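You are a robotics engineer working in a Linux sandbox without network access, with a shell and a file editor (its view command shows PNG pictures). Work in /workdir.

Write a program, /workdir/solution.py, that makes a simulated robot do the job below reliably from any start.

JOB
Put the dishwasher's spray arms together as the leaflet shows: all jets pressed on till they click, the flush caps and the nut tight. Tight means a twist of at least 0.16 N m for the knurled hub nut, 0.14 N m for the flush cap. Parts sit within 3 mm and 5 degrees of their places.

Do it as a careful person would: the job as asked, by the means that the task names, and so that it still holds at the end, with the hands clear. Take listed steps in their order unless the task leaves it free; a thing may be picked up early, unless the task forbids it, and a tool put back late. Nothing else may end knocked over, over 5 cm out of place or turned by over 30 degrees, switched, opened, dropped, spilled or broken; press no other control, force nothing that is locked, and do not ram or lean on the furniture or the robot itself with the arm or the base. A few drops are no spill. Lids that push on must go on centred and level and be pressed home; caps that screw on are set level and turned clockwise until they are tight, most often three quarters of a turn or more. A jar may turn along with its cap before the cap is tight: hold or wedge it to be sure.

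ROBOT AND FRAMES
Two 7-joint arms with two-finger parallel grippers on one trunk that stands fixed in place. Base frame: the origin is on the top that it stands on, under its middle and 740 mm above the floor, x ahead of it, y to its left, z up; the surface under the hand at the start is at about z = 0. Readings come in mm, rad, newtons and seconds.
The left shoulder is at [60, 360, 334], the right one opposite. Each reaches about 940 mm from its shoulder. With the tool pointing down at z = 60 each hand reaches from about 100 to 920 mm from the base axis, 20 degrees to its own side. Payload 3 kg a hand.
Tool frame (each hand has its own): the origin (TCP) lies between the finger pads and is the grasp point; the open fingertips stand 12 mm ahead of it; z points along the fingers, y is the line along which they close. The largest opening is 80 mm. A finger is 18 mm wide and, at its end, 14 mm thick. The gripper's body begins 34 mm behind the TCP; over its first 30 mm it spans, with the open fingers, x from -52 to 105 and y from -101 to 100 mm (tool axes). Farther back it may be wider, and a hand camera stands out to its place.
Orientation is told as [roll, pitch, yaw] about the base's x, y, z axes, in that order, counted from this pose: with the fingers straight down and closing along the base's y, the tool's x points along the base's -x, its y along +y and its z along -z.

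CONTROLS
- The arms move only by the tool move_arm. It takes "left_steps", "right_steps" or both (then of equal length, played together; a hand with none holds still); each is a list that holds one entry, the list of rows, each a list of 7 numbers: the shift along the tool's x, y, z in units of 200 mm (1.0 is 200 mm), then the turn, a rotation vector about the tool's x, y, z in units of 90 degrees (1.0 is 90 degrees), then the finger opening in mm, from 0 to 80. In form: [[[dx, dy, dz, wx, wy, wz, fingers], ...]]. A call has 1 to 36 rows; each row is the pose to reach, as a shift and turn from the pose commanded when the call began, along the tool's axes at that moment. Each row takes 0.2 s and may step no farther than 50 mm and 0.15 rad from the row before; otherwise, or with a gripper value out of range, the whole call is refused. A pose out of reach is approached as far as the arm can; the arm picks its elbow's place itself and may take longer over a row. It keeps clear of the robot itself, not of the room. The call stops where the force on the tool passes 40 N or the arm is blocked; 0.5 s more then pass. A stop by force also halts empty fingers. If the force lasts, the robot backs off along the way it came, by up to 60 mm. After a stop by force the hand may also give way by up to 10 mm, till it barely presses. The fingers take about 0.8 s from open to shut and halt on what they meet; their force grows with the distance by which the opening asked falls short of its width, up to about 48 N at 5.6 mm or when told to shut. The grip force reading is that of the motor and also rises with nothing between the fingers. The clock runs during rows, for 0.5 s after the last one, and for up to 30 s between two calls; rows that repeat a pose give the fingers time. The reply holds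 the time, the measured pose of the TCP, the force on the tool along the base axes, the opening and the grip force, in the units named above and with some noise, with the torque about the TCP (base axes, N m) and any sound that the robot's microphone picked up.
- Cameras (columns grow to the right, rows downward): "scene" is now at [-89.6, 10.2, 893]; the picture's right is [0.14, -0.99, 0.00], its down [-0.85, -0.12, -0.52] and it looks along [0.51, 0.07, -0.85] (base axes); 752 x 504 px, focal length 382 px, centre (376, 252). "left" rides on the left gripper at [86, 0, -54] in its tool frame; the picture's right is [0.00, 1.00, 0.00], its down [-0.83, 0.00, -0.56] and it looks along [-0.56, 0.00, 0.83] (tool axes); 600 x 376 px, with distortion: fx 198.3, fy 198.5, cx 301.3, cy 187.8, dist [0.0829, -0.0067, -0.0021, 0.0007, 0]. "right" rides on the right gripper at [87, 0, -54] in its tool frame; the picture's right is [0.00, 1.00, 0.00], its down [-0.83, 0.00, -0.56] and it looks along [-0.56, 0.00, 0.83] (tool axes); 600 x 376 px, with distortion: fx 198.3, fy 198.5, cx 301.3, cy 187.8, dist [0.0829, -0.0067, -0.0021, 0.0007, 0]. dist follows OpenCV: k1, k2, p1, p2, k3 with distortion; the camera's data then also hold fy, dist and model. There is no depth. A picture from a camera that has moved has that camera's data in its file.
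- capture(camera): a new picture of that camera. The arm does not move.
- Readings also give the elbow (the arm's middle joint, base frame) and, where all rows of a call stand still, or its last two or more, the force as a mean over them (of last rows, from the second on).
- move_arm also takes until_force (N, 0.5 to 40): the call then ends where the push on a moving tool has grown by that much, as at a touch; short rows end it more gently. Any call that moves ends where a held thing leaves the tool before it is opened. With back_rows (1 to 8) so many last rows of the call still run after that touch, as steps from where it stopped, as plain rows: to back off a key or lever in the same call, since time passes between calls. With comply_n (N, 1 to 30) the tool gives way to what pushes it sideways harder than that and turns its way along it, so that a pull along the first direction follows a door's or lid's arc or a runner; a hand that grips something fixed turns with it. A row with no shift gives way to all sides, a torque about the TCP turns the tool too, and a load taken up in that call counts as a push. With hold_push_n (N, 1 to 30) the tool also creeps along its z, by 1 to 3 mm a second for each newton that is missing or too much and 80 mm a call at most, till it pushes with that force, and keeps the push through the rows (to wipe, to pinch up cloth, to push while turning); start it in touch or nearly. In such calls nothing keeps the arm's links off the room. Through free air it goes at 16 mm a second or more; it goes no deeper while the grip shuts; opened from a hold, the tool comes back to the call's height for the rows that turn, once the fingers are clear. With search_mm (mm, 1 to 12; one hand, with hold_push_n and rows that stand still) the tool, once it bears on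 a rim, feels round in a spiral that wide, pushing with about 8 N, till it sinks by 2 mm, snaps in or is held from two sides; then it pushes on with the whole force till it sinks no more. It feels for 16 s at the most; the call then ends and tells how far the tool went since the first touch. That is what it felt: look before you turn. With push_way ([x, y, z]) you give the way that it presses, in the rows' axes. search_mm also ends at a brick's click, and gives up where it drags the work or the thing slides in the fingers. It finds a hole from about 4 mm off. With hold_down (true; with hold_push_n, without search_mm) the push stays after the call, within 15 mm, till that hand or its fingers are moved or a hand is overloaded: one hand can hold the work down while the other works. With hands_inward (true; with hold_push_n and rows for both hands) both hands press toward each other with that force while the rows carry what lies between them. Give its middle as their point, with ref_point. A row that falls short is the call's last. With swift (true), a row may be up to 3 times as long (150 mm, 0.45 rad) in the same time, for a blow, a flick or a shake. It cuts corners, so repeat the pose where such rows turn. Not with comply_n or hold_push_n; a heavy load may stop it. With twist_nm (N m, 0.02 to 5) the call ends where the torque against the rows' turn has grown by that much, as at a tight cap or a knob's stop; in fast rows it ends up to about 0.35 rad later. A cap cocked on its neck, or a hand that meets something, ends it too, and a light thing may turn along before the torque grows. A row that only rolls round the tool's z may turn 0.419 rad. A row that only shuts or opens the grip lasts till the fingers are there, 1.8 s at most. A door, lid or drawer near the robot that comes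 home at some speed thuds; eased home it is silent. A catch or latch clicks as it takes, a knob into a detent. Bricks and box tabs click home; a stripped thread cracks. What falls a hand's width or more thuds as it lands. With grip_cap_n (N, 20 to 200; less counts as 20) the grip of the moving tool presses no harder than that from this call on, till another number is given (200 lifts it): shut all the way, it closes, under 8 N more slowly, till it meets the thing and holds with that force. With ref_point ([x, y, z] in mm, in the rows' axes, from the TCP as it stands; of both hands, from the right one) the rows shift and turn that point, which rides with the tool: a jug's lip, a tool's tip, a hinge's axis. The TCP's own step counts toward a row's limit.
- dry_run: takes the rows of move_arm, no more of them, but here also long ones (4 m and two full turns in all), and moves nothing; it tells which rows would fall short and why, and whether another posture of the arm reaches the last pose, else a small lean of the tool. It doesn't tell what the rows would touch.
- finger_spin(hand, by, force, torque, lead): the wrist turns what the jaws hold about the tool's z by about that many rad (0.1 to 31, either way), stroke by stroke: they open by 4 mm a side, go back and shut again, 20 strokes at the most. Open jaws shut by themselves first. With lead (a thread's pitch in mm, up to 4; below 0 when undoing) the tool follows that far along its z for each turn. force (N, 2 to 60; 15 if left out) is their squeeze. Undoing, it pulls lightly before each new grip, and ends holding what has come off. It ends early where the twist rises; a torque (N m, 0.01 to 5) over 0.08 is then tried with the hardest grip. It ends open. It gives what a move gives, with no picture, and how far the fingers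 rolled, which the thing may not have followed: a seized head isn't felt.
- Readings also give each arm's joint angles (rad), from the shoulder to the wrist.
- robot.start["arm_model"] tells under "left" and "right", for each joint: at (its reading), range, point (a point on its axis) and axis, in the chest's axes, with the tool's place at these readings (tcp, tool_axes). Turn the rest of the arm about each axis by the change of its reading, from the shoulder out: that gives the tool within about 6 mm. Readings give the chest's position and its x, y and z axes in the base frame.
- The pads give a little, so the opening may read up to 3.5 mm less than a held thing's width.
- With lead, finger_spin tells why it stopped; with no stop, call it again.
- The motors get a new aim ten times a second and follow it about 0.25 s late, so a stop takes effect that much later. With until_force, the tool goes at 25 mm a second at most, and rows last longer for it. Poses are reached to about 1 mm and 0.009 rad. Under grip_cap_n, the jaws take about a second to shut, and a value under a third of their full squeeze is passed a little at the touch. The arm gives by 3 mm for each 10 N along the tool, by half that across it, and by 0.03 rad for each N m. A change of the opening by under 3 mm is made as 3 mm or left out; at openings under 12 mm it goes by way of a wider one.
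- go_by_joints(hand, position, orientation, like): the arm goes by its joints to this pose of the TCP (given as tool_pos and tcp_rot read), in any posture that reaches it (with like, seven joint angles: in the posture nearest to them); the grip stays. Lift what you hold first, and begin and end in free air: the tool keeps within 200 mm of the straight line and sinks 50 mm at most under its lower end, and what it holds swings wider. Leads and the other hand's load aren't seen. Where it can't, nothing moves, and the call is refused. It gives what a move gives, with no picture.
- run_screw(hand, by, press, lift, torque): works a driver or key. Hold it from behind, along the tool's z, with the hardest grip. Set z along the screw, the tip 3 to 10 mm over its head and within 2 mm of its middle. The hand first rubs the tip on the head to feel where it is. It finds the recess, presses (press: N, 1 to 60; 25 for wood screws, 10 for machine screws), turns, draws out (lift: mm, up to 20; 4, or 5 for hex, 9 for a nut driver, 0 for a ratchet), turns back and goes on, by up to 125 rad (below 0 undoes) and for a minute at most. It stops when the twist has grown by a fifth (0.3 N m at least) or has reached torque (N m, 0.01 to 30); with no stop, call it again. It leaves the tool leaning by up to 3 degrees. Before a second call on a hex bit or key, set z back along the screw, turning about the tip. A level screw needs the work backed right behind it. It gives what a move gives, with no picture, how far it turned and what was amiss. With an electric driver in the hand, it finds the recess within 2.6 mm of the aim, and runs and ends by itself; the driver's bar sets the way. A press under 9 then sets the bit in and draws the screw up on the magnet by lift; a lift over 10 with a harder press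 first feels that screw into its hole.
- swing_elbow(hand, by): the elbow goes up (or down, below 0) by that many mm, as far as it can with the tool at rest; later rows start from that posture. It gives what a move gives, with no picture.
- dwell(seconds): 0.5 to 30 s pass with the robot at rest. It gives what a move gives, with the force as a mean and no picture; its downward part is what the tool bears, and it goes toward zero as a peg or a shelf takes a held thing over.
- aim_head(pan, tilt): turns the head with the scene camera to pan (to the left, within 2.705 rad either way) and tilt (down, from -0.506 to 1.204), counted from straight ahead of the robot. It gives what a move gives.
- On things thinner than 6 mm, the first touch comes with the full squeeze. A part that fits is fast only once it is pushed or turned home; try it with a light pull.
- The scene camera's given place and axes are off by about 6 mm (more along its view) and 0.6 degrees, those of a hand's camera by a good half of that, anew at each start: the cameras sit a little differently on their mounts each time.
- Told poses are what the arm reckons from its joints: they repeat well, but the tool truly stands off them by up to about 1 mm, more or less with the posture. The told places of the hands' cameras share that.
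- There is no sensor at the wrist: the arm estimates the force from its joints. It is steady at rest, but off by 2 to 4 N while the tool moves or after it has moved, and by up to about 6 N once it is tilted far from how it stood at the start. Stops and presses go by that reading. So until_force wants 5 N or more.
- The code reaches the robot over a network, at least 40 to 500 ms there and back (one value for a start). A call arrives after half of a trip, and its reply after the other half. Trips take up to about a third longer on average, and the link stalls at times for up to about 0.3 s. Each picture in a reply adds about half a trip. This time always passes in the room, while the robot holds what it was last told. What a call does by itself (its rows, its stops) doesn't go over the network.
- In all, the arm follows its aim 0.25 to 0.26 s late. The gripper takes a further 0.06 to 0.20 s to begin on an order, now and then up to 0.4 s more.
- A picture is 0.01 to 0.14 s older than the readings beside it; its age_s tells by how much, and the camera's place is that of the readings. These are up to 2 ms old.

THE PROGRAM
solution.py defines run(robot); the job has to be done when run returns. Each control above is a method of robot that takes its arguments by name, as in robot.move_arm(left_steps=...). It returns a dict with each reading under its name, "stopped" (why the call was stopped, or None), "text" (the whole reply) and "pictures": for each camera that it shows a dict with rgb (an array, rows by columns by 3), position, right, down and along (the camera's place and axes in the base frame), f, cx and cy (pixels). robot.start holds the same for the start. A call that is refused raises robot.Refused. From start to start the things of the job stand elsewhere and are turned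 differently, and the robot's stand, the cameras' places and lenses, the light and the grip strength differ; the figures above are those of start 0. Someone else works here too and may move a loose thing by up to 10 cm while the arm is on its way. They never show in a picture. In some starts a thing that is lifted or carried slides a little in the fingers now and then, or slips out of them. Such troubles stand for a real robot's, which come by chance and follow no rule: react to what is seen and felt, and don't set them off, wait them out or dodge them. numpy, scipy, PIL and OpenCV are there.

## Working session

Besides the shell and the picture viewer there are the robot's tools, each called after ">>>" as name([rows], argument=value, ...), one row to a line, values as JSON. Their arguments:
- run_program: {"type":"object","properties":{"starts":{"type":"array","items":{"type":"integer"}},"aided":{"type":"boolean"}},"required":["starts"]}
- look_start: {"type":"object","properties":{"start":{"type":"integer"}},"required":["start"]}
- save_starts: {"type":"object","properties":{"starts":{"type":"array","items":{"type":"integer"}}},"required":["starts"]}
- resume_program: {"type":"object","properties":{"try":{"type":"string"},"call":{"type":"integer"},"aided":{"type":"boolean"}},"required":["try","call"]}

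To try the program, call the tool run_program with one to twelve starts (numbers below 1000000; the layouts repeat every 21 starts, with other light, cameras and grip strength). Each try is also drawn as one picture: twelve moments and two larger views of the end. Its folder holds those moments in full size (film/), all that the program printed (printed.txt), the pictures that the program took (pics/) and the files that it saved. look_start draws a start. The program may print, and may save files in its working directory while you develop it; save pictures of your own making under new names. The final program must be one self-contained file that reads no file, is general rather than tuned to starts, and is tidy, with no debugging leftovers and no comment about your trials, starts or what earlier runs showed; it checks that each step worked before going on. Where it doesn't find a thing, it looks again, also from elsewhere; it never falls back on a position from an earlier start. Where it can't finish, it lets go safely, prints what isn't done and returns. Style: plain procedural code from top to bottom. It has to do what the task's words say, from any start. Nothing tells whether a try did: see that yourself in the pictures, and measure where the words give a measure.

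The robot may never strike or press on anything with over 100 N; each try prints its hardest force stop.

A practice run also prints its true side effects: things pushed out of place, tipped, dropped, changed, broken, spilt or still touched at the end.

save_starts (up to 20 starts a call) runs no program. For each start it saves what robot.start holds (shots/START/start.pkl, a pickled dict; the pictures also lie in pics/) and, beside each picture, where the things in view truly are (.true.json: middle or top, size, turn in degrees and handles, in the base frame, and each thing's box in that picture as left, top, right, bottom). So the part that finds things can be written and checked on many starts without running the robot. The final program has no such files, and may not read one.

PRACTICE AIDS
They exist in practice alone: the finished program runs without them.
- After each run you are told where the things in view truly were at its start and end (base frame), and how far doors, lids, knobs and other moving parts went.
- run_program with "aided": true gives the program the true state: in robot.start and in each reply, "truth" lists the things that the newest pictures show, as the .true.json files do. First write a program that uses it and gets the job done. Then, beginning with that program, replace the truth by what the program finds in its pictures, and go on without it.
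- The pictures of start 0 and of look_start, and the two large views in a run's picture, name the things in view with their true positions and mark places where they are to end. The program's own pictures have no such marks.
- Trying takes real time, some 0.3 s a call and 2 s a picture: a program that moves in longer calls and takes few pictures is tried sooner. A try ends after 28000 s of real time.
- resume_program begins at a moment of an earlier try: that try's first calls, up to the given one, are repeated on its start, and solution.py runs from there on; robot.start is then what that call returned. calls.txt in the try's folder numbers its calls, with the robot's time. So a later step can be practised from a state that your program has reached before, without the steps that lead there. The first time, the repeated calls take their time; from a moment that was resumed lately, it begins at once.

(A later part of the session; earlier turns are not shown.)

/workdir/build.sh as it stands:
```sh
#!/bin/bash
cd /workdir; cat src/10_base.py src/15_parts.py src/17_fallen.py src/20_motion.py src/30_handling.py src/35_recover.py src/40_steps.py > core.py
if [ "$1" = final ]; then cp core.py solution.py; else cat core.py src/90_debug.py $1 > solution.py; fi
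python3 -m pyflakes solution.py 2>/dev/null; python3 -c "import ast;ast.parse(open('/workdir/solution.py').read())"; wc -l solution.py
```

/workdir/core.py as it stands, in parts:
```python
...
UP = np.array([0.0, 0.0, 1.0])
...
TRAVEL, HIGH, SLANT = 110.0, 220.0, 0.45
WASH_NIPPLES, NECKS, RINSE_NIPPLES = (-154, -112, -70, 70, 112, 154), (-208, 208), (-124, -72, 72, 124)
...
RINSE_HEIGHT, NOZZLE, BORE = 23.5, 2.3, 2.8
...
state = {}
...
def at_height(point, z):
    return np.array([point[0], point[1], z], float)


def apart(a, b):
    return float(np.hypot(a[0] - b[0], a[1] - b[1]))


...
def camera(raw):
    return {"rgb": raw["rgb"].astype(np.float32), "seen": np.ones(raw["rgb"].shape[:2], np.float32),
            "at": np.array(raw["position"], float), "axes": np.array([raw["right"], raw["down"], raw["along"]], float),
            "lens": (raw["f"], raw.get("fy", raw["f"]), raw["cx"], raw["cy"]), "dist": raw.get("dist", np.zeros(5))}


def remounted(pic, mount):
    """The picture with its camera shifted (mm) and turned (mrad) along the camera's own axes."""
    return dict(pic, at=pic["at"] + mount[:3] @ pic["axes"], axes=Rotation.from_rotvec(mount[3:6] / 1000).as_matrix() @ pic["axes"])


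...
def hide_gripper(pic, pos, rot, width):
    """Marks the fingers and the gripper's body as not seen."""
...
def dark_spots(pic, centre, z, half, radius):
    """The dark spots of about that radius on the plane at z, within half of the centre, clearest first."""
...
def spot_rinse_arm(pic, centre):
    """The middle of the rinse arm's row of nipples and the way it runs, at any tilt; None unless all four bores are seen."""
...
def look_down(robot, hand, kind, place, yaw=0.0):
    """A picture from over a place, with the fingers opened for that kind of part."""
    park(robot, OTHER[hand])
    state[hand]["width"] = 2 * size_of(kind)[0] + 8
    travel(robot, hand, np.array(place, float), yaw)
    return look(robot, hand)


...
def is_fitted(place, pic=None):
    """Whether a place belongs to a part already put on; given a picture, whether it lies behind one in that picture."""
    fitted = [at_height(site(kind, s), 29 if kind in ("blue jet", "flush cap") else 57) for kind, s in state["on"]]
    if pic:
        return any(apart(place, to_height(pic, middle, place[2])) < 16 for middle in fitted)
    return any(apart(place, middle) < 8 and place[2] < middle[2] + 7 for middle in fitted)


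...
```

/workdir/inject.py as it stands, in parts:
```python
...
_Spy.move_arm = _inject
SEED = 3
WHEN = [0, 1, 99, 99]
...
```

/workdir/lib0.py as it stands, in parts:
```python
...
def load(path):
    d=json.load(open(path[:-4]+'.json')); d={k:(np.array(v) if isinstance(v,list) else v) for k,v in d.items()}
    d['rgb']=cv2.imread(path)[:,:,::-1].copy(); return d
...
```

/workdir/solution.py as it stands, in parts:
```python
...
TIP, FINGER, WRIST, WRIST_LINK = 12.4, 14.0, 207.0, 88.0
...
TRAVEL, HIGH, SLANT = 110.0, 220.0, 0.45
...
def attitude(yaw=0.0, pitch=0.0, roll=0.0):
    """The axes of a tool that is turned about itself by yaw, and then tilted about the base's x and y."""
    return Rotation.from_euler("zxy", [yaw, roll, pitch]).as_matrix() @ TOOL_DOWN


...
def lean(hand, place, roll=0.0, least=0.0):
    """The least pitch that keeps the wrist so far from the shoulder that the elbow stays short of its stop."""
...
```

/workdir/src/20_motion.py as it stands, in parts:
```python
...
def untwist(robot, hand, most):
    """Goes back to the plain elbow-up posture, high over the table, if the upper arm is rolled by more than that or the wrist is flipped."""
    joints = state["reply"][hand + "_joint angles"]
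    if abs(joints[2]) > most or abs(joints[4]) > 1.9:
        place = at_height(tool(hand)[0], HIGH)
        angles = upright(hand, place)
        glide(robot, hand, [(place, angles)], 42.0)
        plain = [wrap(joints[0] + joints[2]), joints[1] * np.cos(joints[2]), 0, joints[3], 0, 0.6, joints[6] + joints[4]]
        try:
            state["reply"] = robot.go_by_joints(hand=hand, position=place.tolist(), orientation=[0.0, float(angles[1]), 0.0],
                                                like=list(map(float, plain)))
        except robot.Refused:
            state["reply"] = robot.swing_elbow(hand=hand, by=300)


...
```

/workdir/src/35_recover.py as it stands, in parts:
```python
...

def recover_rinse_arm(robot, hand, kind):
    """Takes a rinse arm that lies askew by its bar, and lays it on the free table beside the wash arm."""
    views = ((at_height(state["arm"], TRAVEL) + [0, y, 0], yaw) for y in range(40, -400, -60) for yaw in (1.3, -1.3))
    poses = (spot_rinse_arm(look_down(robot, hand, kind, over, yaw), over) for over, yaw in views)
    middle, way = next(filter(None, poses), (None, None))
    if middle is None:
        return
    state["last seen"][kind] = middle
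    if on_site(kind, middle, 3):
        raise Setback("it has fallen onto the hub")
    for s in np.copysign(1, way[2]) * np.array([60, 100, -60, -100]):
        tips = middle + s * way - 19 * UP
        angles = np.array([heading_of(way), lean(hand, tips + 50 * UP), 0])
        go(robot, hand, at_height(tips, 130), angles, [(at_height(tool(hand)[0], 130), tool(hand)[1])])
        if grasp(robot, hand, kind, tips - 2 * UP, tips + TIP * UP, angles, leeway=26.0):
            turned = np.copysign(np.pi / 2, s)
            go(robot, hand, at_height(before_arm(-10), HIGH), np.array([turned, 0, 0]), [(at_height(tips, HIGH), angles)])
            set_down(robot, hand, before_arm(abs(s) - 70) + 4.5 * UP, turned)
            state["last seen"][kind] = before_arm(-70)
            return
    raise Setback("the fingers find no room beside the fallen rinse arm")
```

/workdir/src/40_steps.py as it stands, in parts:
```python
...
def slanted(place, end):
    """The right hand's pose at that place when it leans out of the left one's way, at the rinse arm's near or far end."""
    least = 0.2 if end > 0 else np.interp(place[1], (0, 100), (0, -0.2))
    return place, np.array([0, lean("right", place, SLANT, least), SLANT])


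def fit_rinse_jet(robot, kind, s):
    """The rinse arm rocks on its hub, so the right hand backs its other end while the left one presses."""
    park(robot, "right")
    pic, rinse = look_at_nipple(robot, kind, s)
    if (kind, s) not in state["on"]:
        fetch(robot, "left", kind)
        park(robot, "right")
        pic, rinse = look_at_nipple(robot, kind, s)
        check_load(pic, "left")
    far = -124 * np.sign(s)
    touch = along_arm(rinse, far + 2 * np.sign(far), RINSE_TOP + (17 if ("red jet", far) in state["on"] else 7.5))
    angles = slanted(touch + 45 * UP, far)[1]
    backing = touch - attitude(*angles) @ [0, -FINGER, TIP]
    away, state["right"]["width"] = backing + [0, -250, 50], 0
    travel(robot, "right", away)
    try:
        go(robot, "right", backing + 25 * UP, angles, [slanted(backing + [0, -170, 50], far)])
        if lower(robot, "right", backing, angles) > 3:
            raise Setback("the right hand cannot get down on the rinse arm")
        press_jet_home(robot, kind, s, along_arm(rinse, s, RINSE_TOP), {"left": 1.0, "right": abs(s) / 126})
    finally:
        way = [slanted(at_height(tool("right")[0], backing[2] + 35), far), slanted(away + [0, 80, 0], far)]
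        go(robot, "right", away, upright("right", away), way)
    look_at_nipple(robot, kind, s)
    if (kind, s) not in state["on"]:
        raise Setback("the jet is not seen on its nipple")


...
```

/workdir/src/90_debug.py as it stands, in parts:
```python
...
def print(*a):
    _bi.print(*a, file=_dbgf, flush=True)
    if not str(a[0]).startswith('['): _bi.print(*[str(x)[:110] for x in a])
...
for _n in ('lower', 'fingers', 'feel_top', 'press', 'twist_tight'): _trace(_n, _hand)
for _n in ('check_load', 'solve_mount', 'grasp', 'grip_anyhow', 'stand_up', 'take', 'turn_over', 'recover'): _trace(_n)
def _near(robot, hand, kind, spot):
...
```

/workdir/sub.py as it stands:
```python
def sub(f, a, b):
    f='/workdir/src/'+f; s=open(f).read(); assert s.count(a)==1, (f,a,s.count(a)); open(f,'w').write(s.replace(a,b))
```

```bash
cd /workdir && python3 - <<'E'
from sub import sub
sub('40_steps.py', '''    least = 0.2 if end > 0 else np.interp(place[1], (0, 100), (0, -0.2))
    return place, np.array([0, lean("right", place, SLANT, least), SLANT])
''', '''    pitch, roll = (0.2, SLANT) if end > 0 else (-0.16, 0.0)
    return place, np.array([0, lean("right", place, roll, pitch), roll])
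''')
sub('40_steps.py', '''    backing = touch - attitude(*angles) @ [0, -FINGER, TIP]
''', '''    backing = touch - attitude(*angles) @ [0, -FINGER * (far > 0), TIP]
''')
E
./build.sh
for d in runs/0*; do f=$d/printed.txt; [ -f $d/dbg.txt ] && f=$d/dbg.txt; [ -f $f ] || continue; if ! grep -q "_inject" $d/solution.py; then n=$(grep -a -E "slipped out|has slid" $f | sed -E 's/.*: the (.*) (slipped out|has slid).*/\1(\2)/' | tr '\n' ' '); [ -n "$n" ] && echo "$d: $n"; fi; done; echo; for d in runs/0*; do grep -q "_inject" $d/solution.py || echo $d; done | sed 's/_start.*//' | uniq -c | tr '\n' ' '
```

```text
1468 solution.py
runs/017_start1: red jet(has slid) red jet(has slid) red jet(has slid) 
runs/019_start0: white jet(has slid) 
runs/019_start15: blue jet(slipped out) 
runs/019_start27: blue jet(slipped out) 
runs/019_start31: blue jet(has slid) 
runs/019_start33: white jet(has slid) white jet(has slid) white jet(has slid) 
runs/019_start8: washer(has slid) washer(has slid) washer(has slid) washer(has slid) washer(has slid) washer(has slid) washer(has slid) 
runs/021_start15: hub nut(slipped out) 
runs/023_start47: blue jet(slipped out) 
runs/023_start60: rinse arm(slipped out) rinse arm(slipped out) 
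runs/031_start47: flush cap(slipped out) 
runs/037_start107: rinse arm(slipped out) 
runs/037_start112: rinse arm(slipped out) 
runs/037_start115: rinse arm(slipped out) rinse arm(slipped out) 
runs/039_start108: rinse arm(slipped out) 

      1 runs/002       1 runs/003       1 runs/004       1 runs/005       1 runs/006       1 runs/007       1 runs/008       1 runs/009       1 runs/010       1 runs/011       6 runs/012       1 runs/013       6 runs/014       1 runs/015       1 runs/016       1 runs/017       1 runs/018      12 runs/019       1 runs/020       6 runs/021       6 runs/022      12 runs/023       1 runs/024       1 runs/025       6 runs/026       1 runs/027       1 runs/029       1 runs/030       1 runs/031       1 runs/032      12 runs/037       1 runs/038       4 runs/039       6 runs/040       4 runs/041 
```

```bash
cd /workdir && awk '/===== put on the rinse arm/{p=1} /===== put on the washer/{p=0} p' runs/039_start108/dbg.txt | cut -c1-250; echo; grep -a -B4 -A12 "rinse arm slipped" runs/023_start60/printed.txt | cut -c1-230 | head -60
```

```text
[  744.5 #471] ===== put on the rinse arm (cpu 25)
[  753.0 #477] closer rinse arm [ 467.93 -186.55    4.  ] tri [ 467.36 -186.71    4.82] 0.15
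[  756.6 #478] lower  right [ 467.93 -186.55   40.4 ] [-0.06  0.    0.  ] -> -0.10 p=[ 468.  -186.8   40.3] F=[-1.6, 0.2, 0.5] Tz=-0.17 w=48.0 gf=0.0
[  758.6 #479] lower  right [ 467.93 -186.55   24.9 ] [-0.06  0.    0.  ] -> 0.20 p=[ 467.8 -186.4   25.1] F=[-1.4, -0.6, 1.3] Tz=-0.09 w=48.0 gf=0.0
[  760.2 #480] fingers  right 0 -> None p=[ 467.8 -186.4   25.2] F=[-1.2, -0.3, 1.3] Tz=-0.11 w=39.6 gf=41.2
[  760.2 #480] grasp  right rinse arm [ 467.93 -186.55    4.  ] [ 467.93 -186.55   24.9 ] [-0.06  0.    0.  ] -> True 
[  760.2 #480] take  right rinse arm -> right 
[  761.5 #481] EVENT {'stopped': 'stopped in row 3 (right hand): the held thing left the tool; the commanded pose is now the measured one'} [467.7, -186.5, 109.9] [-1.4, 0.8, 0.4] 19.8
put on the rinse arm: the rinse arm slipped out of the fingers
[  762.9 #482] fingers  right 27.80 -> None p=[ 467.7 -186.5  109.5] F=[-1.7, 0.6, 0.2] Tz=-0.25 w=27.9 gf=0.1
[  820.6 #502] lower  right [ 528.19 -189.63   20.99] [-0.01  0.    0.  ] -> -0.49 p=[ 528.6 -189.6   20.5] F=[0.3, -0.4, 0.2] Tz=-0.13 w=48.0 gf=0.1
[  822.0 #503] fingers  right 0 -> None p=[ 528.5 -189.6   20.5] F=[0.2, -0.3, 0.3] Tz=-0.17 w=19.8 gf=40.8
[  822.0 #503] grasp  right rinse arm [ 528.19 -189.63    6.59] [ 528.19 -189.63   20.99] [-0.01  0.    0.  ] -> True 
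[  832.2 #506] lower  right [355.39 122.5   28.41] [1.57 0.   0.  ] -> -0.51 p=[355.5 123.4  27.9] F=[-0.2, -1.5, -0.5] Tz=-0.05 w=19.5 gf=41.3
[  834.2 #507] lower  right [355.39 122.5   16.91] [1.57 0.   0.  ] -> 0.59 p=[356.  122.3  17.5] F=[-0.9, -0.6, 0.0] Tz=-0.13 w=19.5 gf=41.0
[  835.4 #508] fingers  right 27.50 -> None p=[355.9 122.6  16.9] F=[-1.3, -0.6, 2.0] Tz=-0.2 w=27.6 gf=0.0
[  843.9 #515] closer rinse arm [355.6   61.39   0.  ] tri [356.3   61.5   -1.17] 0.11
[  848.0 #516] lower  right [355.6   61.39  36.4 ] [1.57 0.   0.  ] -> -0.30 p=[356.   60.6  36.1] F=[-1.3, -1.2, 1.3] Tz=-0.15 w=47.7 gf=0.1
[  851.9 #519] lower  right [355.6   61.39  20.9 ] [1.57 0.   0.  ] -> 0.40 p=[355.7  60.9  21.3] F=[-1.6, -0.5, 1.6] Tz=-0.02 w=47.7 gf=0.0
[  853.5 #520] fingers  right 0 -> None p=[355.7  60.9  21.4] F=[-1.4, -0.2, 1.6] Tz=-0.04 w=39.6 gf=40.7
[  853.5 #520] grasp  right rinse arm [355.6   61.39   0.  ] [355.6   61.39  20.9 ] [1.57 0.   0.  ] -> True 
[  853.5 #520] take  right rinse arm -> right 
[  858.6 #523] HELD rinse arm true-assumed [ 0.6 -0.2 -0.5] tilt 0
[  858.6 #523] locate_arm  right 0 -> ({..},{..}) arm=[485.7 132.6] 88.0
[  858.6 #523] check_load {..} right -> None 
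[  861.7 #524] lower  right [485.25 132.64  73.9 ] [-0.03  0.    0.  ] -> 0.10 p=[485.2 132.4  74. ] F=[-0.8, 0.6, -1.6] Tz=-0.01 w=39.6 gf=41.1
[  861.7 #525] HELD rinse arm true-assumed [0.3 0.6 0.4] tilt 0
[  865.1 #526] lower  right [485.25 132.64  53.4 ] [-0.03  0.    0.  ] -> 0.60 p=[485.1 132.5  54. ] F=[-1.2, -0.2, -1.5] Tz=-0.12 w=39.6 gf=41.1
[  866.3 #527] fingers  right 47.60 -> None p=[485.2 132.8  53.7] F=[-1.1, -0.3, -0.2] Tz=-0.15 w=47.7 gf=0.1
[  867.5 #529] locate_arm  right 0 -> ({..},{..}) arm=[486.  132.5] 88.0
[  870.8 #530] lower  right [486.03 132.5   66.4 ] [0. 0. 0.] -> -0.70 p=[486.4 132.5  65.7] F=[-1.2, -1.4, 0.4] Tz=0.0 w=21.6 gf=0.1
[  873.0 #531] lower  right [486.03 132.5   56.4 ] [0. 0. 0.] -> 3.50 p=[485.8 133.2  59.9] F=[-1.0, -0.1, 6.6] Tz=0.12 w=21.6 gf=0.1
[  873.0 #531] feel_top  right [486.03 132.5   48.  ] 22 -> -0.50 p=[485.8 133.2  59.9] F=[-1.0, -0.1, 6.6] Tz=0.12 w=21.6 gf=0.1

[  584.8 #478] lower  right [ 458.71 -194.07   20.9 ] [-0.02  0.    0.  ] -> 0.90 p=[ 459.  -193.7   21.8] F=[-0.4, -0.7, 0.2] Tz=0.32 w=48.0 gf=0.1
[  586.2 #479] fingers  right 0 -> None p=[ 458.9 -193.8   21.7] F=[-1.0, -0.6, 1.0] Tz=0.33 w=39.8 gf=35.0
[  586.2 #479] grasp  right rinse arm [ 458.71 -194.07    0.  ] [ 458.71 -194.07   20.9 ] [-0.02  0.    0.  ] -> True 
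[  587.4 #480] EVENT {'stopped': 'stopped in row 3 (right hand): the held thing left the tool; the commanded pose is now the measured one'} [458.6, -194.4, 110.2] [-0.2, -0.6, -1.7] 18.8
put on the rinse arm: the rinse arm slipped out of the fingers
[  588.5 #481] fingers  right 26.80 -> None p=[ 458.6 -194.4  110.2] F=[0.1, -0.4, -1.8] Tz=-0.01 w=27.0 gf=0.0
[  592.8 #487] closer rinse arm [ 455.66 -192.73    4.  ] tri [ 455.19 -192.79    4.42] 0.17
[  596.1 #488] lower  right [ 455.66 -192.73   40.4 ] [0.01 0.   0.  ] -> 0.00 p=[ 456.2 -192.4   40.4] F=[0.7, -1.3, -0.6] Tz=0.21 w=48.0 gf=0.0
[  601.5 #493] lower  right [ 455.66 -192.73   24.9 ] [0.01 0.   0.  ] -> 0.10 p=[ 456.5 -193.6   25. ] F=[1.2, 0.1, 0.0] Tz=0.11 w=48.0 gf=0.1
[  603.0 #494] fingers  right 0 -> None p=[ 456.5 -193.5   25. ] F=[1.1, -0.6, 0.3] Tz=0.12 w=39.5 gf=34.7
[  603.0 #494] grasp  right rinse arm [ 455.66 -192.73    4.  ] [ 455.66 -192.73   24.9 ] [0.01 0.   0.  ] -> True 
[  604.0 #495] EVENT {'stopped': 'stopped in row 3 (right hand): the held thing left the tool; the commanded pose is now the measured one'} [456.1, -192.9, 109.1] [-0.3, 0.3, -2.0] 0.0
put on the rinse arm: the rinse arm slipped out of the fingers
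[  607.5 #501] closer rinse arm [ 454.41 -180.09    4.  ] tri [ 454.13 -180.17    4.25] 0.16
[  610.8 #502] lower  right [ 454.41 -180.09   40.4 ] [0.1 0.  0. ] -> 0.20 p=[ 455.2 -180.1   40.6] F=[2.5, 0.1, -1.3] Tz=0.22 w=48.5 gf=0.1
[  615.5 #507] lower  right [ 454.41 -180.09   24.9 ] [0.1 0.  0. ] -> 0.10 p=[ 454.  -180.5   25. ] F=[0.8, -2.2, -0.6] Tz=0.21 w=48.5 gf=0.1
[  617.2 #508] fingers  right 0 -> None p=[ 453.8 -180.7   24.8] F=[1.4, -2.5, -0.4] Tz=0.24 w=39.5 gf=35.0
[  617.2 #508] grasp  right rinse arm [ 454.41 -180.09    4.  ] [ 454.41 -180.09   24.9 ] [0.1 0.  0. ] -> True 
[  620.8 #511] HELD rinse arm true-assumed [ 0.4 -0.2 -0.3] tilt 0
[  620.8 #511] locate_arm  right 0 -> ({..},{..}) arm=[458.4 119. ] 84.0
[  620.8 #511] check_load {..} right -> [-0.06 -0.06] 
[  623.4 #512] lower  right [457.77 119.02  73.3 ] [-0.1  0.   0. ] -> -0.20 p=[458.7 118.7  73.1] F=[0.6, -0.5, -2.9] Tz=0.32 w=39.5 gf=34.9
[  626.5 #517] HELD rinse arm true-assumed [ 0.3 -0.3 -0.2] tilt 1
[  629.4 #518] lower  right [457.77 119.02  52.8 ] [-0.1  0.   0. ] -> 0.40 p=[458.  119.   53.2] F=[1.3, -2.5, -2.4] Tz=0.35 w=39.5 gf=35.0
[  630.3 #519] fingers  right 47.50 -> None p=[458.  119.1  53.3] F=[1.8, -0.6, -0.5] Tz=0.28 w=47.5 gf=0.1
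```

```bash
cd /workdir && cat mont.py; python3 - <<'E'
import json,glob,os,re
for run in ('037_start107','037_start115'):
    calls={int(l.split()[0]):l.split()[1] for l in open(f'runs/{run}/calls.txt')}
    print(run)
    out=[]
    for f in sorted(glob.glob(f'runs/{run}/pics/*_right.json'), key=lambda f:int(os.path.basename(f).split('_')[0])):
        n=int(os.path.basename(f).split('_')[0])
        if 440<n<640:
            j=json.load(open(f)); out.append(f"{n}@{calls.get(n)}:{[round(x) for x in j['position']]}")
    print(' '.join(out))
E
```

```text
import sys,cv2,numpy as np
# mont.py out cols scale [crop x0,y0,x1,y1|-] files...
out,cols,sc,crop=sys.argv[1],int(sys.argv[2]),float(sys.argv[3]),sys.argv[4]
ims=[]
for f in sys.argv[5:]:
    im=cv2.imread(f)
    if crop!='-':
        x0,y0,x1,y1=map(int,crop.split(',')); im=im[y0:y1,x0:x1]
    im=cv2.resize(im,None,fx=sc,fy=sc,interpolation=cv2.INTER_CUBIC)
    im=(255*np.clip(im/max(60,np.percentile(im,99.5)),0,1)**0.75).astype('u1')
    cv2.putText(im,'/'.join(f.split('/')[-3::2]),(3,14),0,0.45,(0,255,255),1)
    ims.append(im)
h=max(i.shape[0] for i in ims); w=max(i.shape[1] for i in ims)
ims=[cv2.copyMakeBorder(i,0,h-i.shape[0],0,w-i.shape[1],0) for i in ims]
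while len(ims)%cols: ims.append(ims[0]*0)
cv2.imwrite(out,np.vstack([np.hstack(ims[k:k+cols]) for k in range(0,len(ims),cols)]))
037_start107
492@674.1:[314, -331, 185] 494@676.7:[314, -270, 184] 496@680.4:[263, -354, 164] 498@683.0:[259, -353, 100] 503@694.9:[355, 14, 174] 508@709.4:[355, 15, 127] 512@719.4:[350, 15, 164] 517@729.3:[312, -330, 183] 519@734.2:[314, -270, 185] 521@739.3:[366, -280, 148] 535@775.9:[413, -28, 163] 552@799.7:[414, -29, 163] 554@801.4:[413, 138, 164] 556@804.4:[414, -89, 165] 558@807.1:[413, 79, 164] 560@810.2:[414, -148, 165] 562@813.3:[413, 18, 164] 565@817.8:[412, -208, 165] 567@818.9:[413, -42, 164] 569@820.4:[414, -269, 164] 571@824.0:[414, -101, 164] 573@827.0:[413, -329, 165] 586@841.0:[220, -55, 184] 588@845.9:[219, 5, 185] 590@849.5:[221, -57, 150] 600@859.1:[349, 16, 163] 606@867.0:[350, 15, 128] 611@873.5:[350, 14, 164] 616@881.8:[315, -332, 183] 619@888.0:[314, -271, 184] 621@891.4:[306, -356, 149] 623@894.8:[307, -356, 91] 628@901.4:[353, 15, 163] 634@910.3:[351, 16, 119] 638@915.2:[350, 15, 163]
037_start115
454@602.7:[379, -84, 164] 512@693.8:[314, -219, 184] 514@698.9:[315, -159, 184] 516@704.8:[276, -262, 150] 520@714.8:[277, -261, 91] 525@724.7:[363, 124, 163] 531@742.4:[362, 125, 118] 535@747.6:[363, 124, 164] 540@758.2:[313, -219, 183] 542@763.4:[314, -158, 184] 544@768.5:[390, -189, 149] 556@799.2:[428, 82, 164] 558@804.4:[427, 248, 164] 560@809.6:[428, 22, 164] 562@814.8:[428, 190, 164] 564@819.8:[428, -39, 164] 566@825.0:[427, 128, 164] 568@829.9:[426, -98, 165] 571@835.0:[428, 69, 164] 573@840.2:[427, -158, 165] 575@845.1:[428, 9, 164] 577@849.9:[426, -219, 165] 589@888.5:[426, 83, 164] 591@891.3:[428, 248, 166] 593@895.7:[426, 22, 164] 595@896.8:[428, 189, 164] 597@898.7:[428, -38, 164] 599@899.9:[427, 129, 164] 601@904.3:[426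, -99, 164] 609@914.6:[426, 82, 163] 611@918.2:[427, 249, 165] 613@919.8:[428, 22, 165] 615@920.7:[427, 189, 164] 617@924.0:[428, -38, 164] 619@943.1:[427, 130, 164] 621@945.4:[428, -99, 164] 624@947.9:[427, 69, 164] 626@952.5:[428, -159, 165] 628@956.1:[427, 9, 164] 630@957.5:[426, -218, 164]
```

```bash
cd /workdir && python3 mont.py /tmp/m.png 2 1.0 - runs/037_start107/pics/535_right.png runs/037_start107/pics/573_right.png runs/037_start115/pics/601_right.png runs/037_start115/pics/630_right.png; cat ld.py; cat runs/037_start107/pics/535_right.json | head -c 600
```

```text
import pickle,glob,lib0,time,sys,json
def loadrun(d,mounts=True):
    log=pickle.load(open(d+'/log.pkl','rb'))
    files=sorted(f for f in glob.glob(d+'/pics/*.png') if 'scene' not in f and '/000_' not in f)
    files.sort(key=lambda f:int(f.split('/')[-1].split('_')[0]))
    for e,f in zip(log,files): e['file']=f
    return [e for e in log if 'file' in e]
def mk(e,mount=None):
    pic=remounted(camera(lib0.load(e['file'])),e['mount'] if mount is None else mount)
    pic['at'][2]-=e.get('dz',0)
    hide_gripper(pic,e['place'],attitude(*e['angles']),e['width']); return pic
np.set_printoptions(suppress=True,precision=2,linewidth=200)
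{"position": [413.3, -28.3, 162.6], "right": [-0.9637, 0.2673, -0.0003], "down": [0.2213, 0.7989, 0.5592], "along": [0.1497, 0.5388, -0.829], "f": 198.3, "cx": 301.3, "cy": 187.8, "fy": 198.5, "dist": [0.0829, -0.0067, -0.0021, 0.0007, 0], "model": "radial", "age_s": 0.048}
```

View /tmp/m.png

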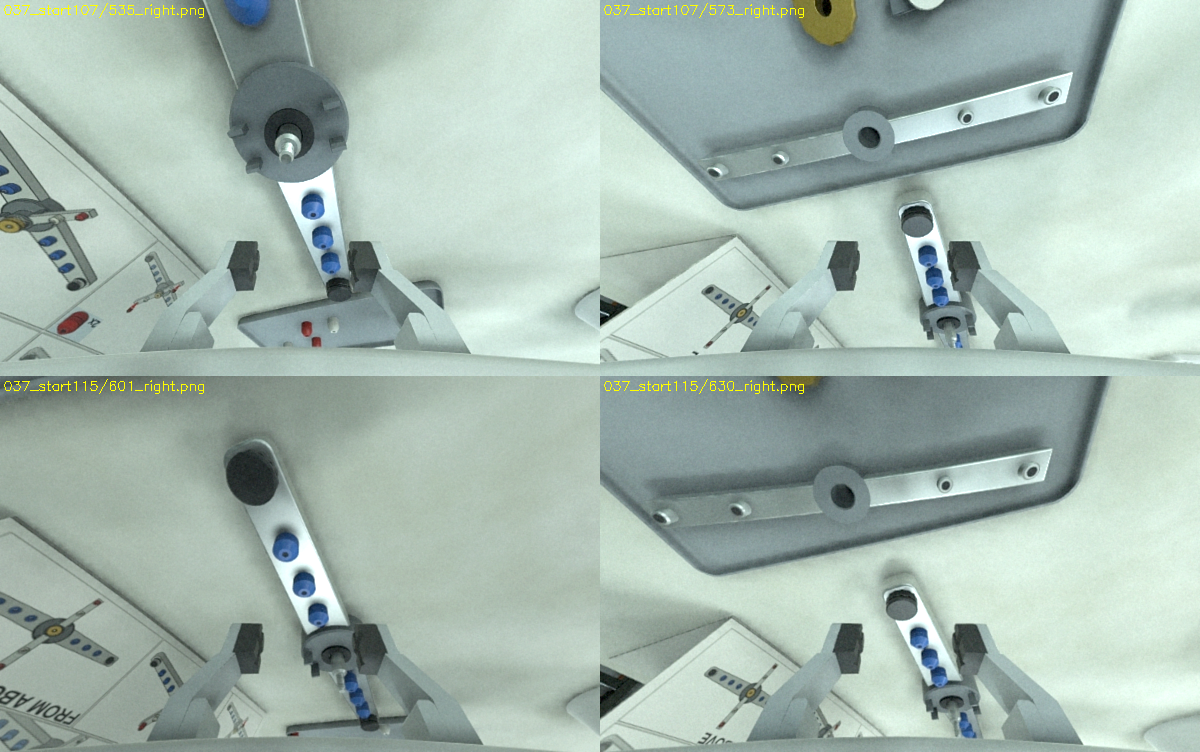

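```bash
cd /workdir && cat > /tmp/fr.py <<'E'
exec(open('/workdir/core.py').read()); exec(open('/workdir/ld.py').read())
def pic_of(f, width=48):
    raw = lib0.load(f); pic = camera(raw)
    ax = pic['axes']; y = ax[0]; x = -0.83*ax[1]-0.56*ax[2]; z = -0.56*ax[1]+0.83*ax[2]
    rot = np.c_[x, y, z]; pos = pic['at'] - rot @ [87, 0, -54]
    pic = remounted(pic, np.array([0,0,-6.,0,0,0])); hide_gripper(pic, pos, rot, width); return pic, pos
if __name__ == '__main__':
  for run, arm, ns in (('037_start107', (437,14,1.57), (535,552,571,573)), ('037_start115', (452,120,1.66), (568,577,601,621,630))):
    state.update(arm=np.array(arm), on={('blue jet', s) for s in WASH_NIPPLES} | {('flush cap', s) for s in NECKS} | {('hub seal', 0)})
    for n in ns:
        pic, pos = pic_of(f'runs/{run}/pics/{n}_right.png')
        spots = [s for s in dark_spots(pic, pos, 45, 200, BORE) if not is_fitted(s, pic)][:20]
        print(run, n, len(spots), spot_rinse_arm(pic, pos))
        if n in (535, 601): print(np.round(spots)[:, :2].tolist())
E
PYTHONPATH=/workdir python3 /tmp/fr.py
```

```text
Traceback (most recent call last):
  File "/tmp/fr.py", line 1, in <module>
    exec(open('/workdir/core.py').read()); exec(open('/workdir/ld.py').read())
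    ~~~~^^^^^^^^^^^^^^^^^^^^^^^^^^^^^^^^^
  File "<string>", line 7, in <module>
ModuleNotFoundError: No module named 'cv2'
```

```bash
cd /workdir && echo "PP=$PYTHONPATH"; sed -i '1i import sys; sys.path.insert(0, "/workdir")' /tmp/fr.py; python3 /tmp/fr.py
```

```text
037_start107 535 20 None
[[602.0, 140.0], [600.0, 29.0], [489.0, 254.0], [606.0, 119.0], [438.0, 2.0], [456.0, -4.0], [621.0, 154.0], [602.0, 108.0], [619.0, 29.0], [619.0, -2.0], [590.0, 86.0], [627.0, 29.0], [598.0, 99.0], [608.0, 30.0], [409.0, -4.0], [404.0, 17.0], [618.0, 17.0], [434.0, 129.0], [422.0, 8.0], [458.0, 17.0]]
037_start107 552 17 None
037_start107 571 13 None
037_start107 573 18 (array([ 450.37, -285.48,   28.69]), array([ 1.  , -0.04, -0.  ]))
037_start115 568 15 None
037_start115 577 13 (array([ 473.9 , -188.92,   30.55]), array([ 1.  , -0.03, -0.  ]))
037_start115 601 20 None
[[618.0, -27.0], [450.0, 49.0], [451.0, 107.0], [640.0, -19.0], [625.0, 58.0], [454.0, 61.0], [635.0, 80.0], [643.0, 85.0], [437.0, 91.0], [634.0, 64.0], [445.0, 89.0], [648.0, 101.0], [640.0, 96.0], [604.0, -93.0], [465.0, 65.0], [607.0, 183.0], [447.0, 58.0], [599.0, -53.0], [469.0, 116.0], [586.0, 49.0]]
037_start115 621 16 None
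037_start115 630 15 (array([ 477.11, -192.95,   31.  ]), array([ 0.99, -0.14, -0.  ]))
```

```bash
cd /workdir && python3 - <<'E'
from sub import sub
sub('35_recover.py', '''def recover_rinse_arm(robot, hand, kind):
    """Takes a rinse arm that lies askew by its bar, and lays it on the free table beside the wash arm."""
    views = ((at_height(state["arm"], TRAVEL) + [0, y, 0], yaw) for y in range(40, -400, -60) for yaw in (1.3, -1.3))
    poses = (spot_rinse_arm(look_down(robot, hand, kind, over, yaw), over) for over, yaw in views)
    middle, way = next(filter(None, poses), (None, None))
    if middle is None:
''', '''def find_rinse_arm(robot, hand, kind):
    """Looks along the way that the rinse arm is carried, till two views agree on its middle and the way it runs."""
    places = [at_height(state["arm"], TRAVEL) + [0, y, 0] for y in range(40, -400, -60)]
    for over, yaw in itertools.product(sorted(places, key=lambda place: apart(place, state["last seen"][kind])), (1.3, -1.3)):
        pose = spot_rinse_arm(look_down(robot, hand, kind, over, yaw), over)
        again = pose and spot_rinse_arm(look_down(robot, hand, kind, over + 15 * UP, yaw), over)
        if again and np.linalg.norm(again[0] - pose[0]) < 5:
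            return pose
    return None, None


def recover_rinse_arm(robot, hand, kind):
    """Takes a rinse arm that lies askew by its bar, and lays it on the free table beside the wash arm."""
    middle, way = find_rinse_arm(robot, hand, kind)
    if middle is None:
''')
sub('20_motion.py', '''    """Goes back to the plain elbow-up posture, high over the table, if the upper arm is rolled by more than that or the wrist is flipped."""
''', '''    """Goes back to the plain posture, high over the table, if the upper arm is rolled by more than that or the wrist is flipped."""
''')
sub('90_debug.py', ''''turn_over', 'recover'):''', ''''turn_over', 'recover', 'spot_rinse_arm', 'find_rinse_arm'):''')
E
sed -i 's/^SEED = 3/SEED = 4/; s/^CHANCE = .*/CHANCE = {"blue jet": 0.04, "white jet": 0.15, "red jet": 0.15, "flush cap": 0.1, "hub seal": 0.15, "washer": 0.15, "hub nut": 0.15, "rinse arm": 1.0}/; s/^WHEN = .*/WHEN = [0, 0, 1, 1, 99]/' inject.py; ./build.sh inject.py
```

```text
1509 solution.py
```

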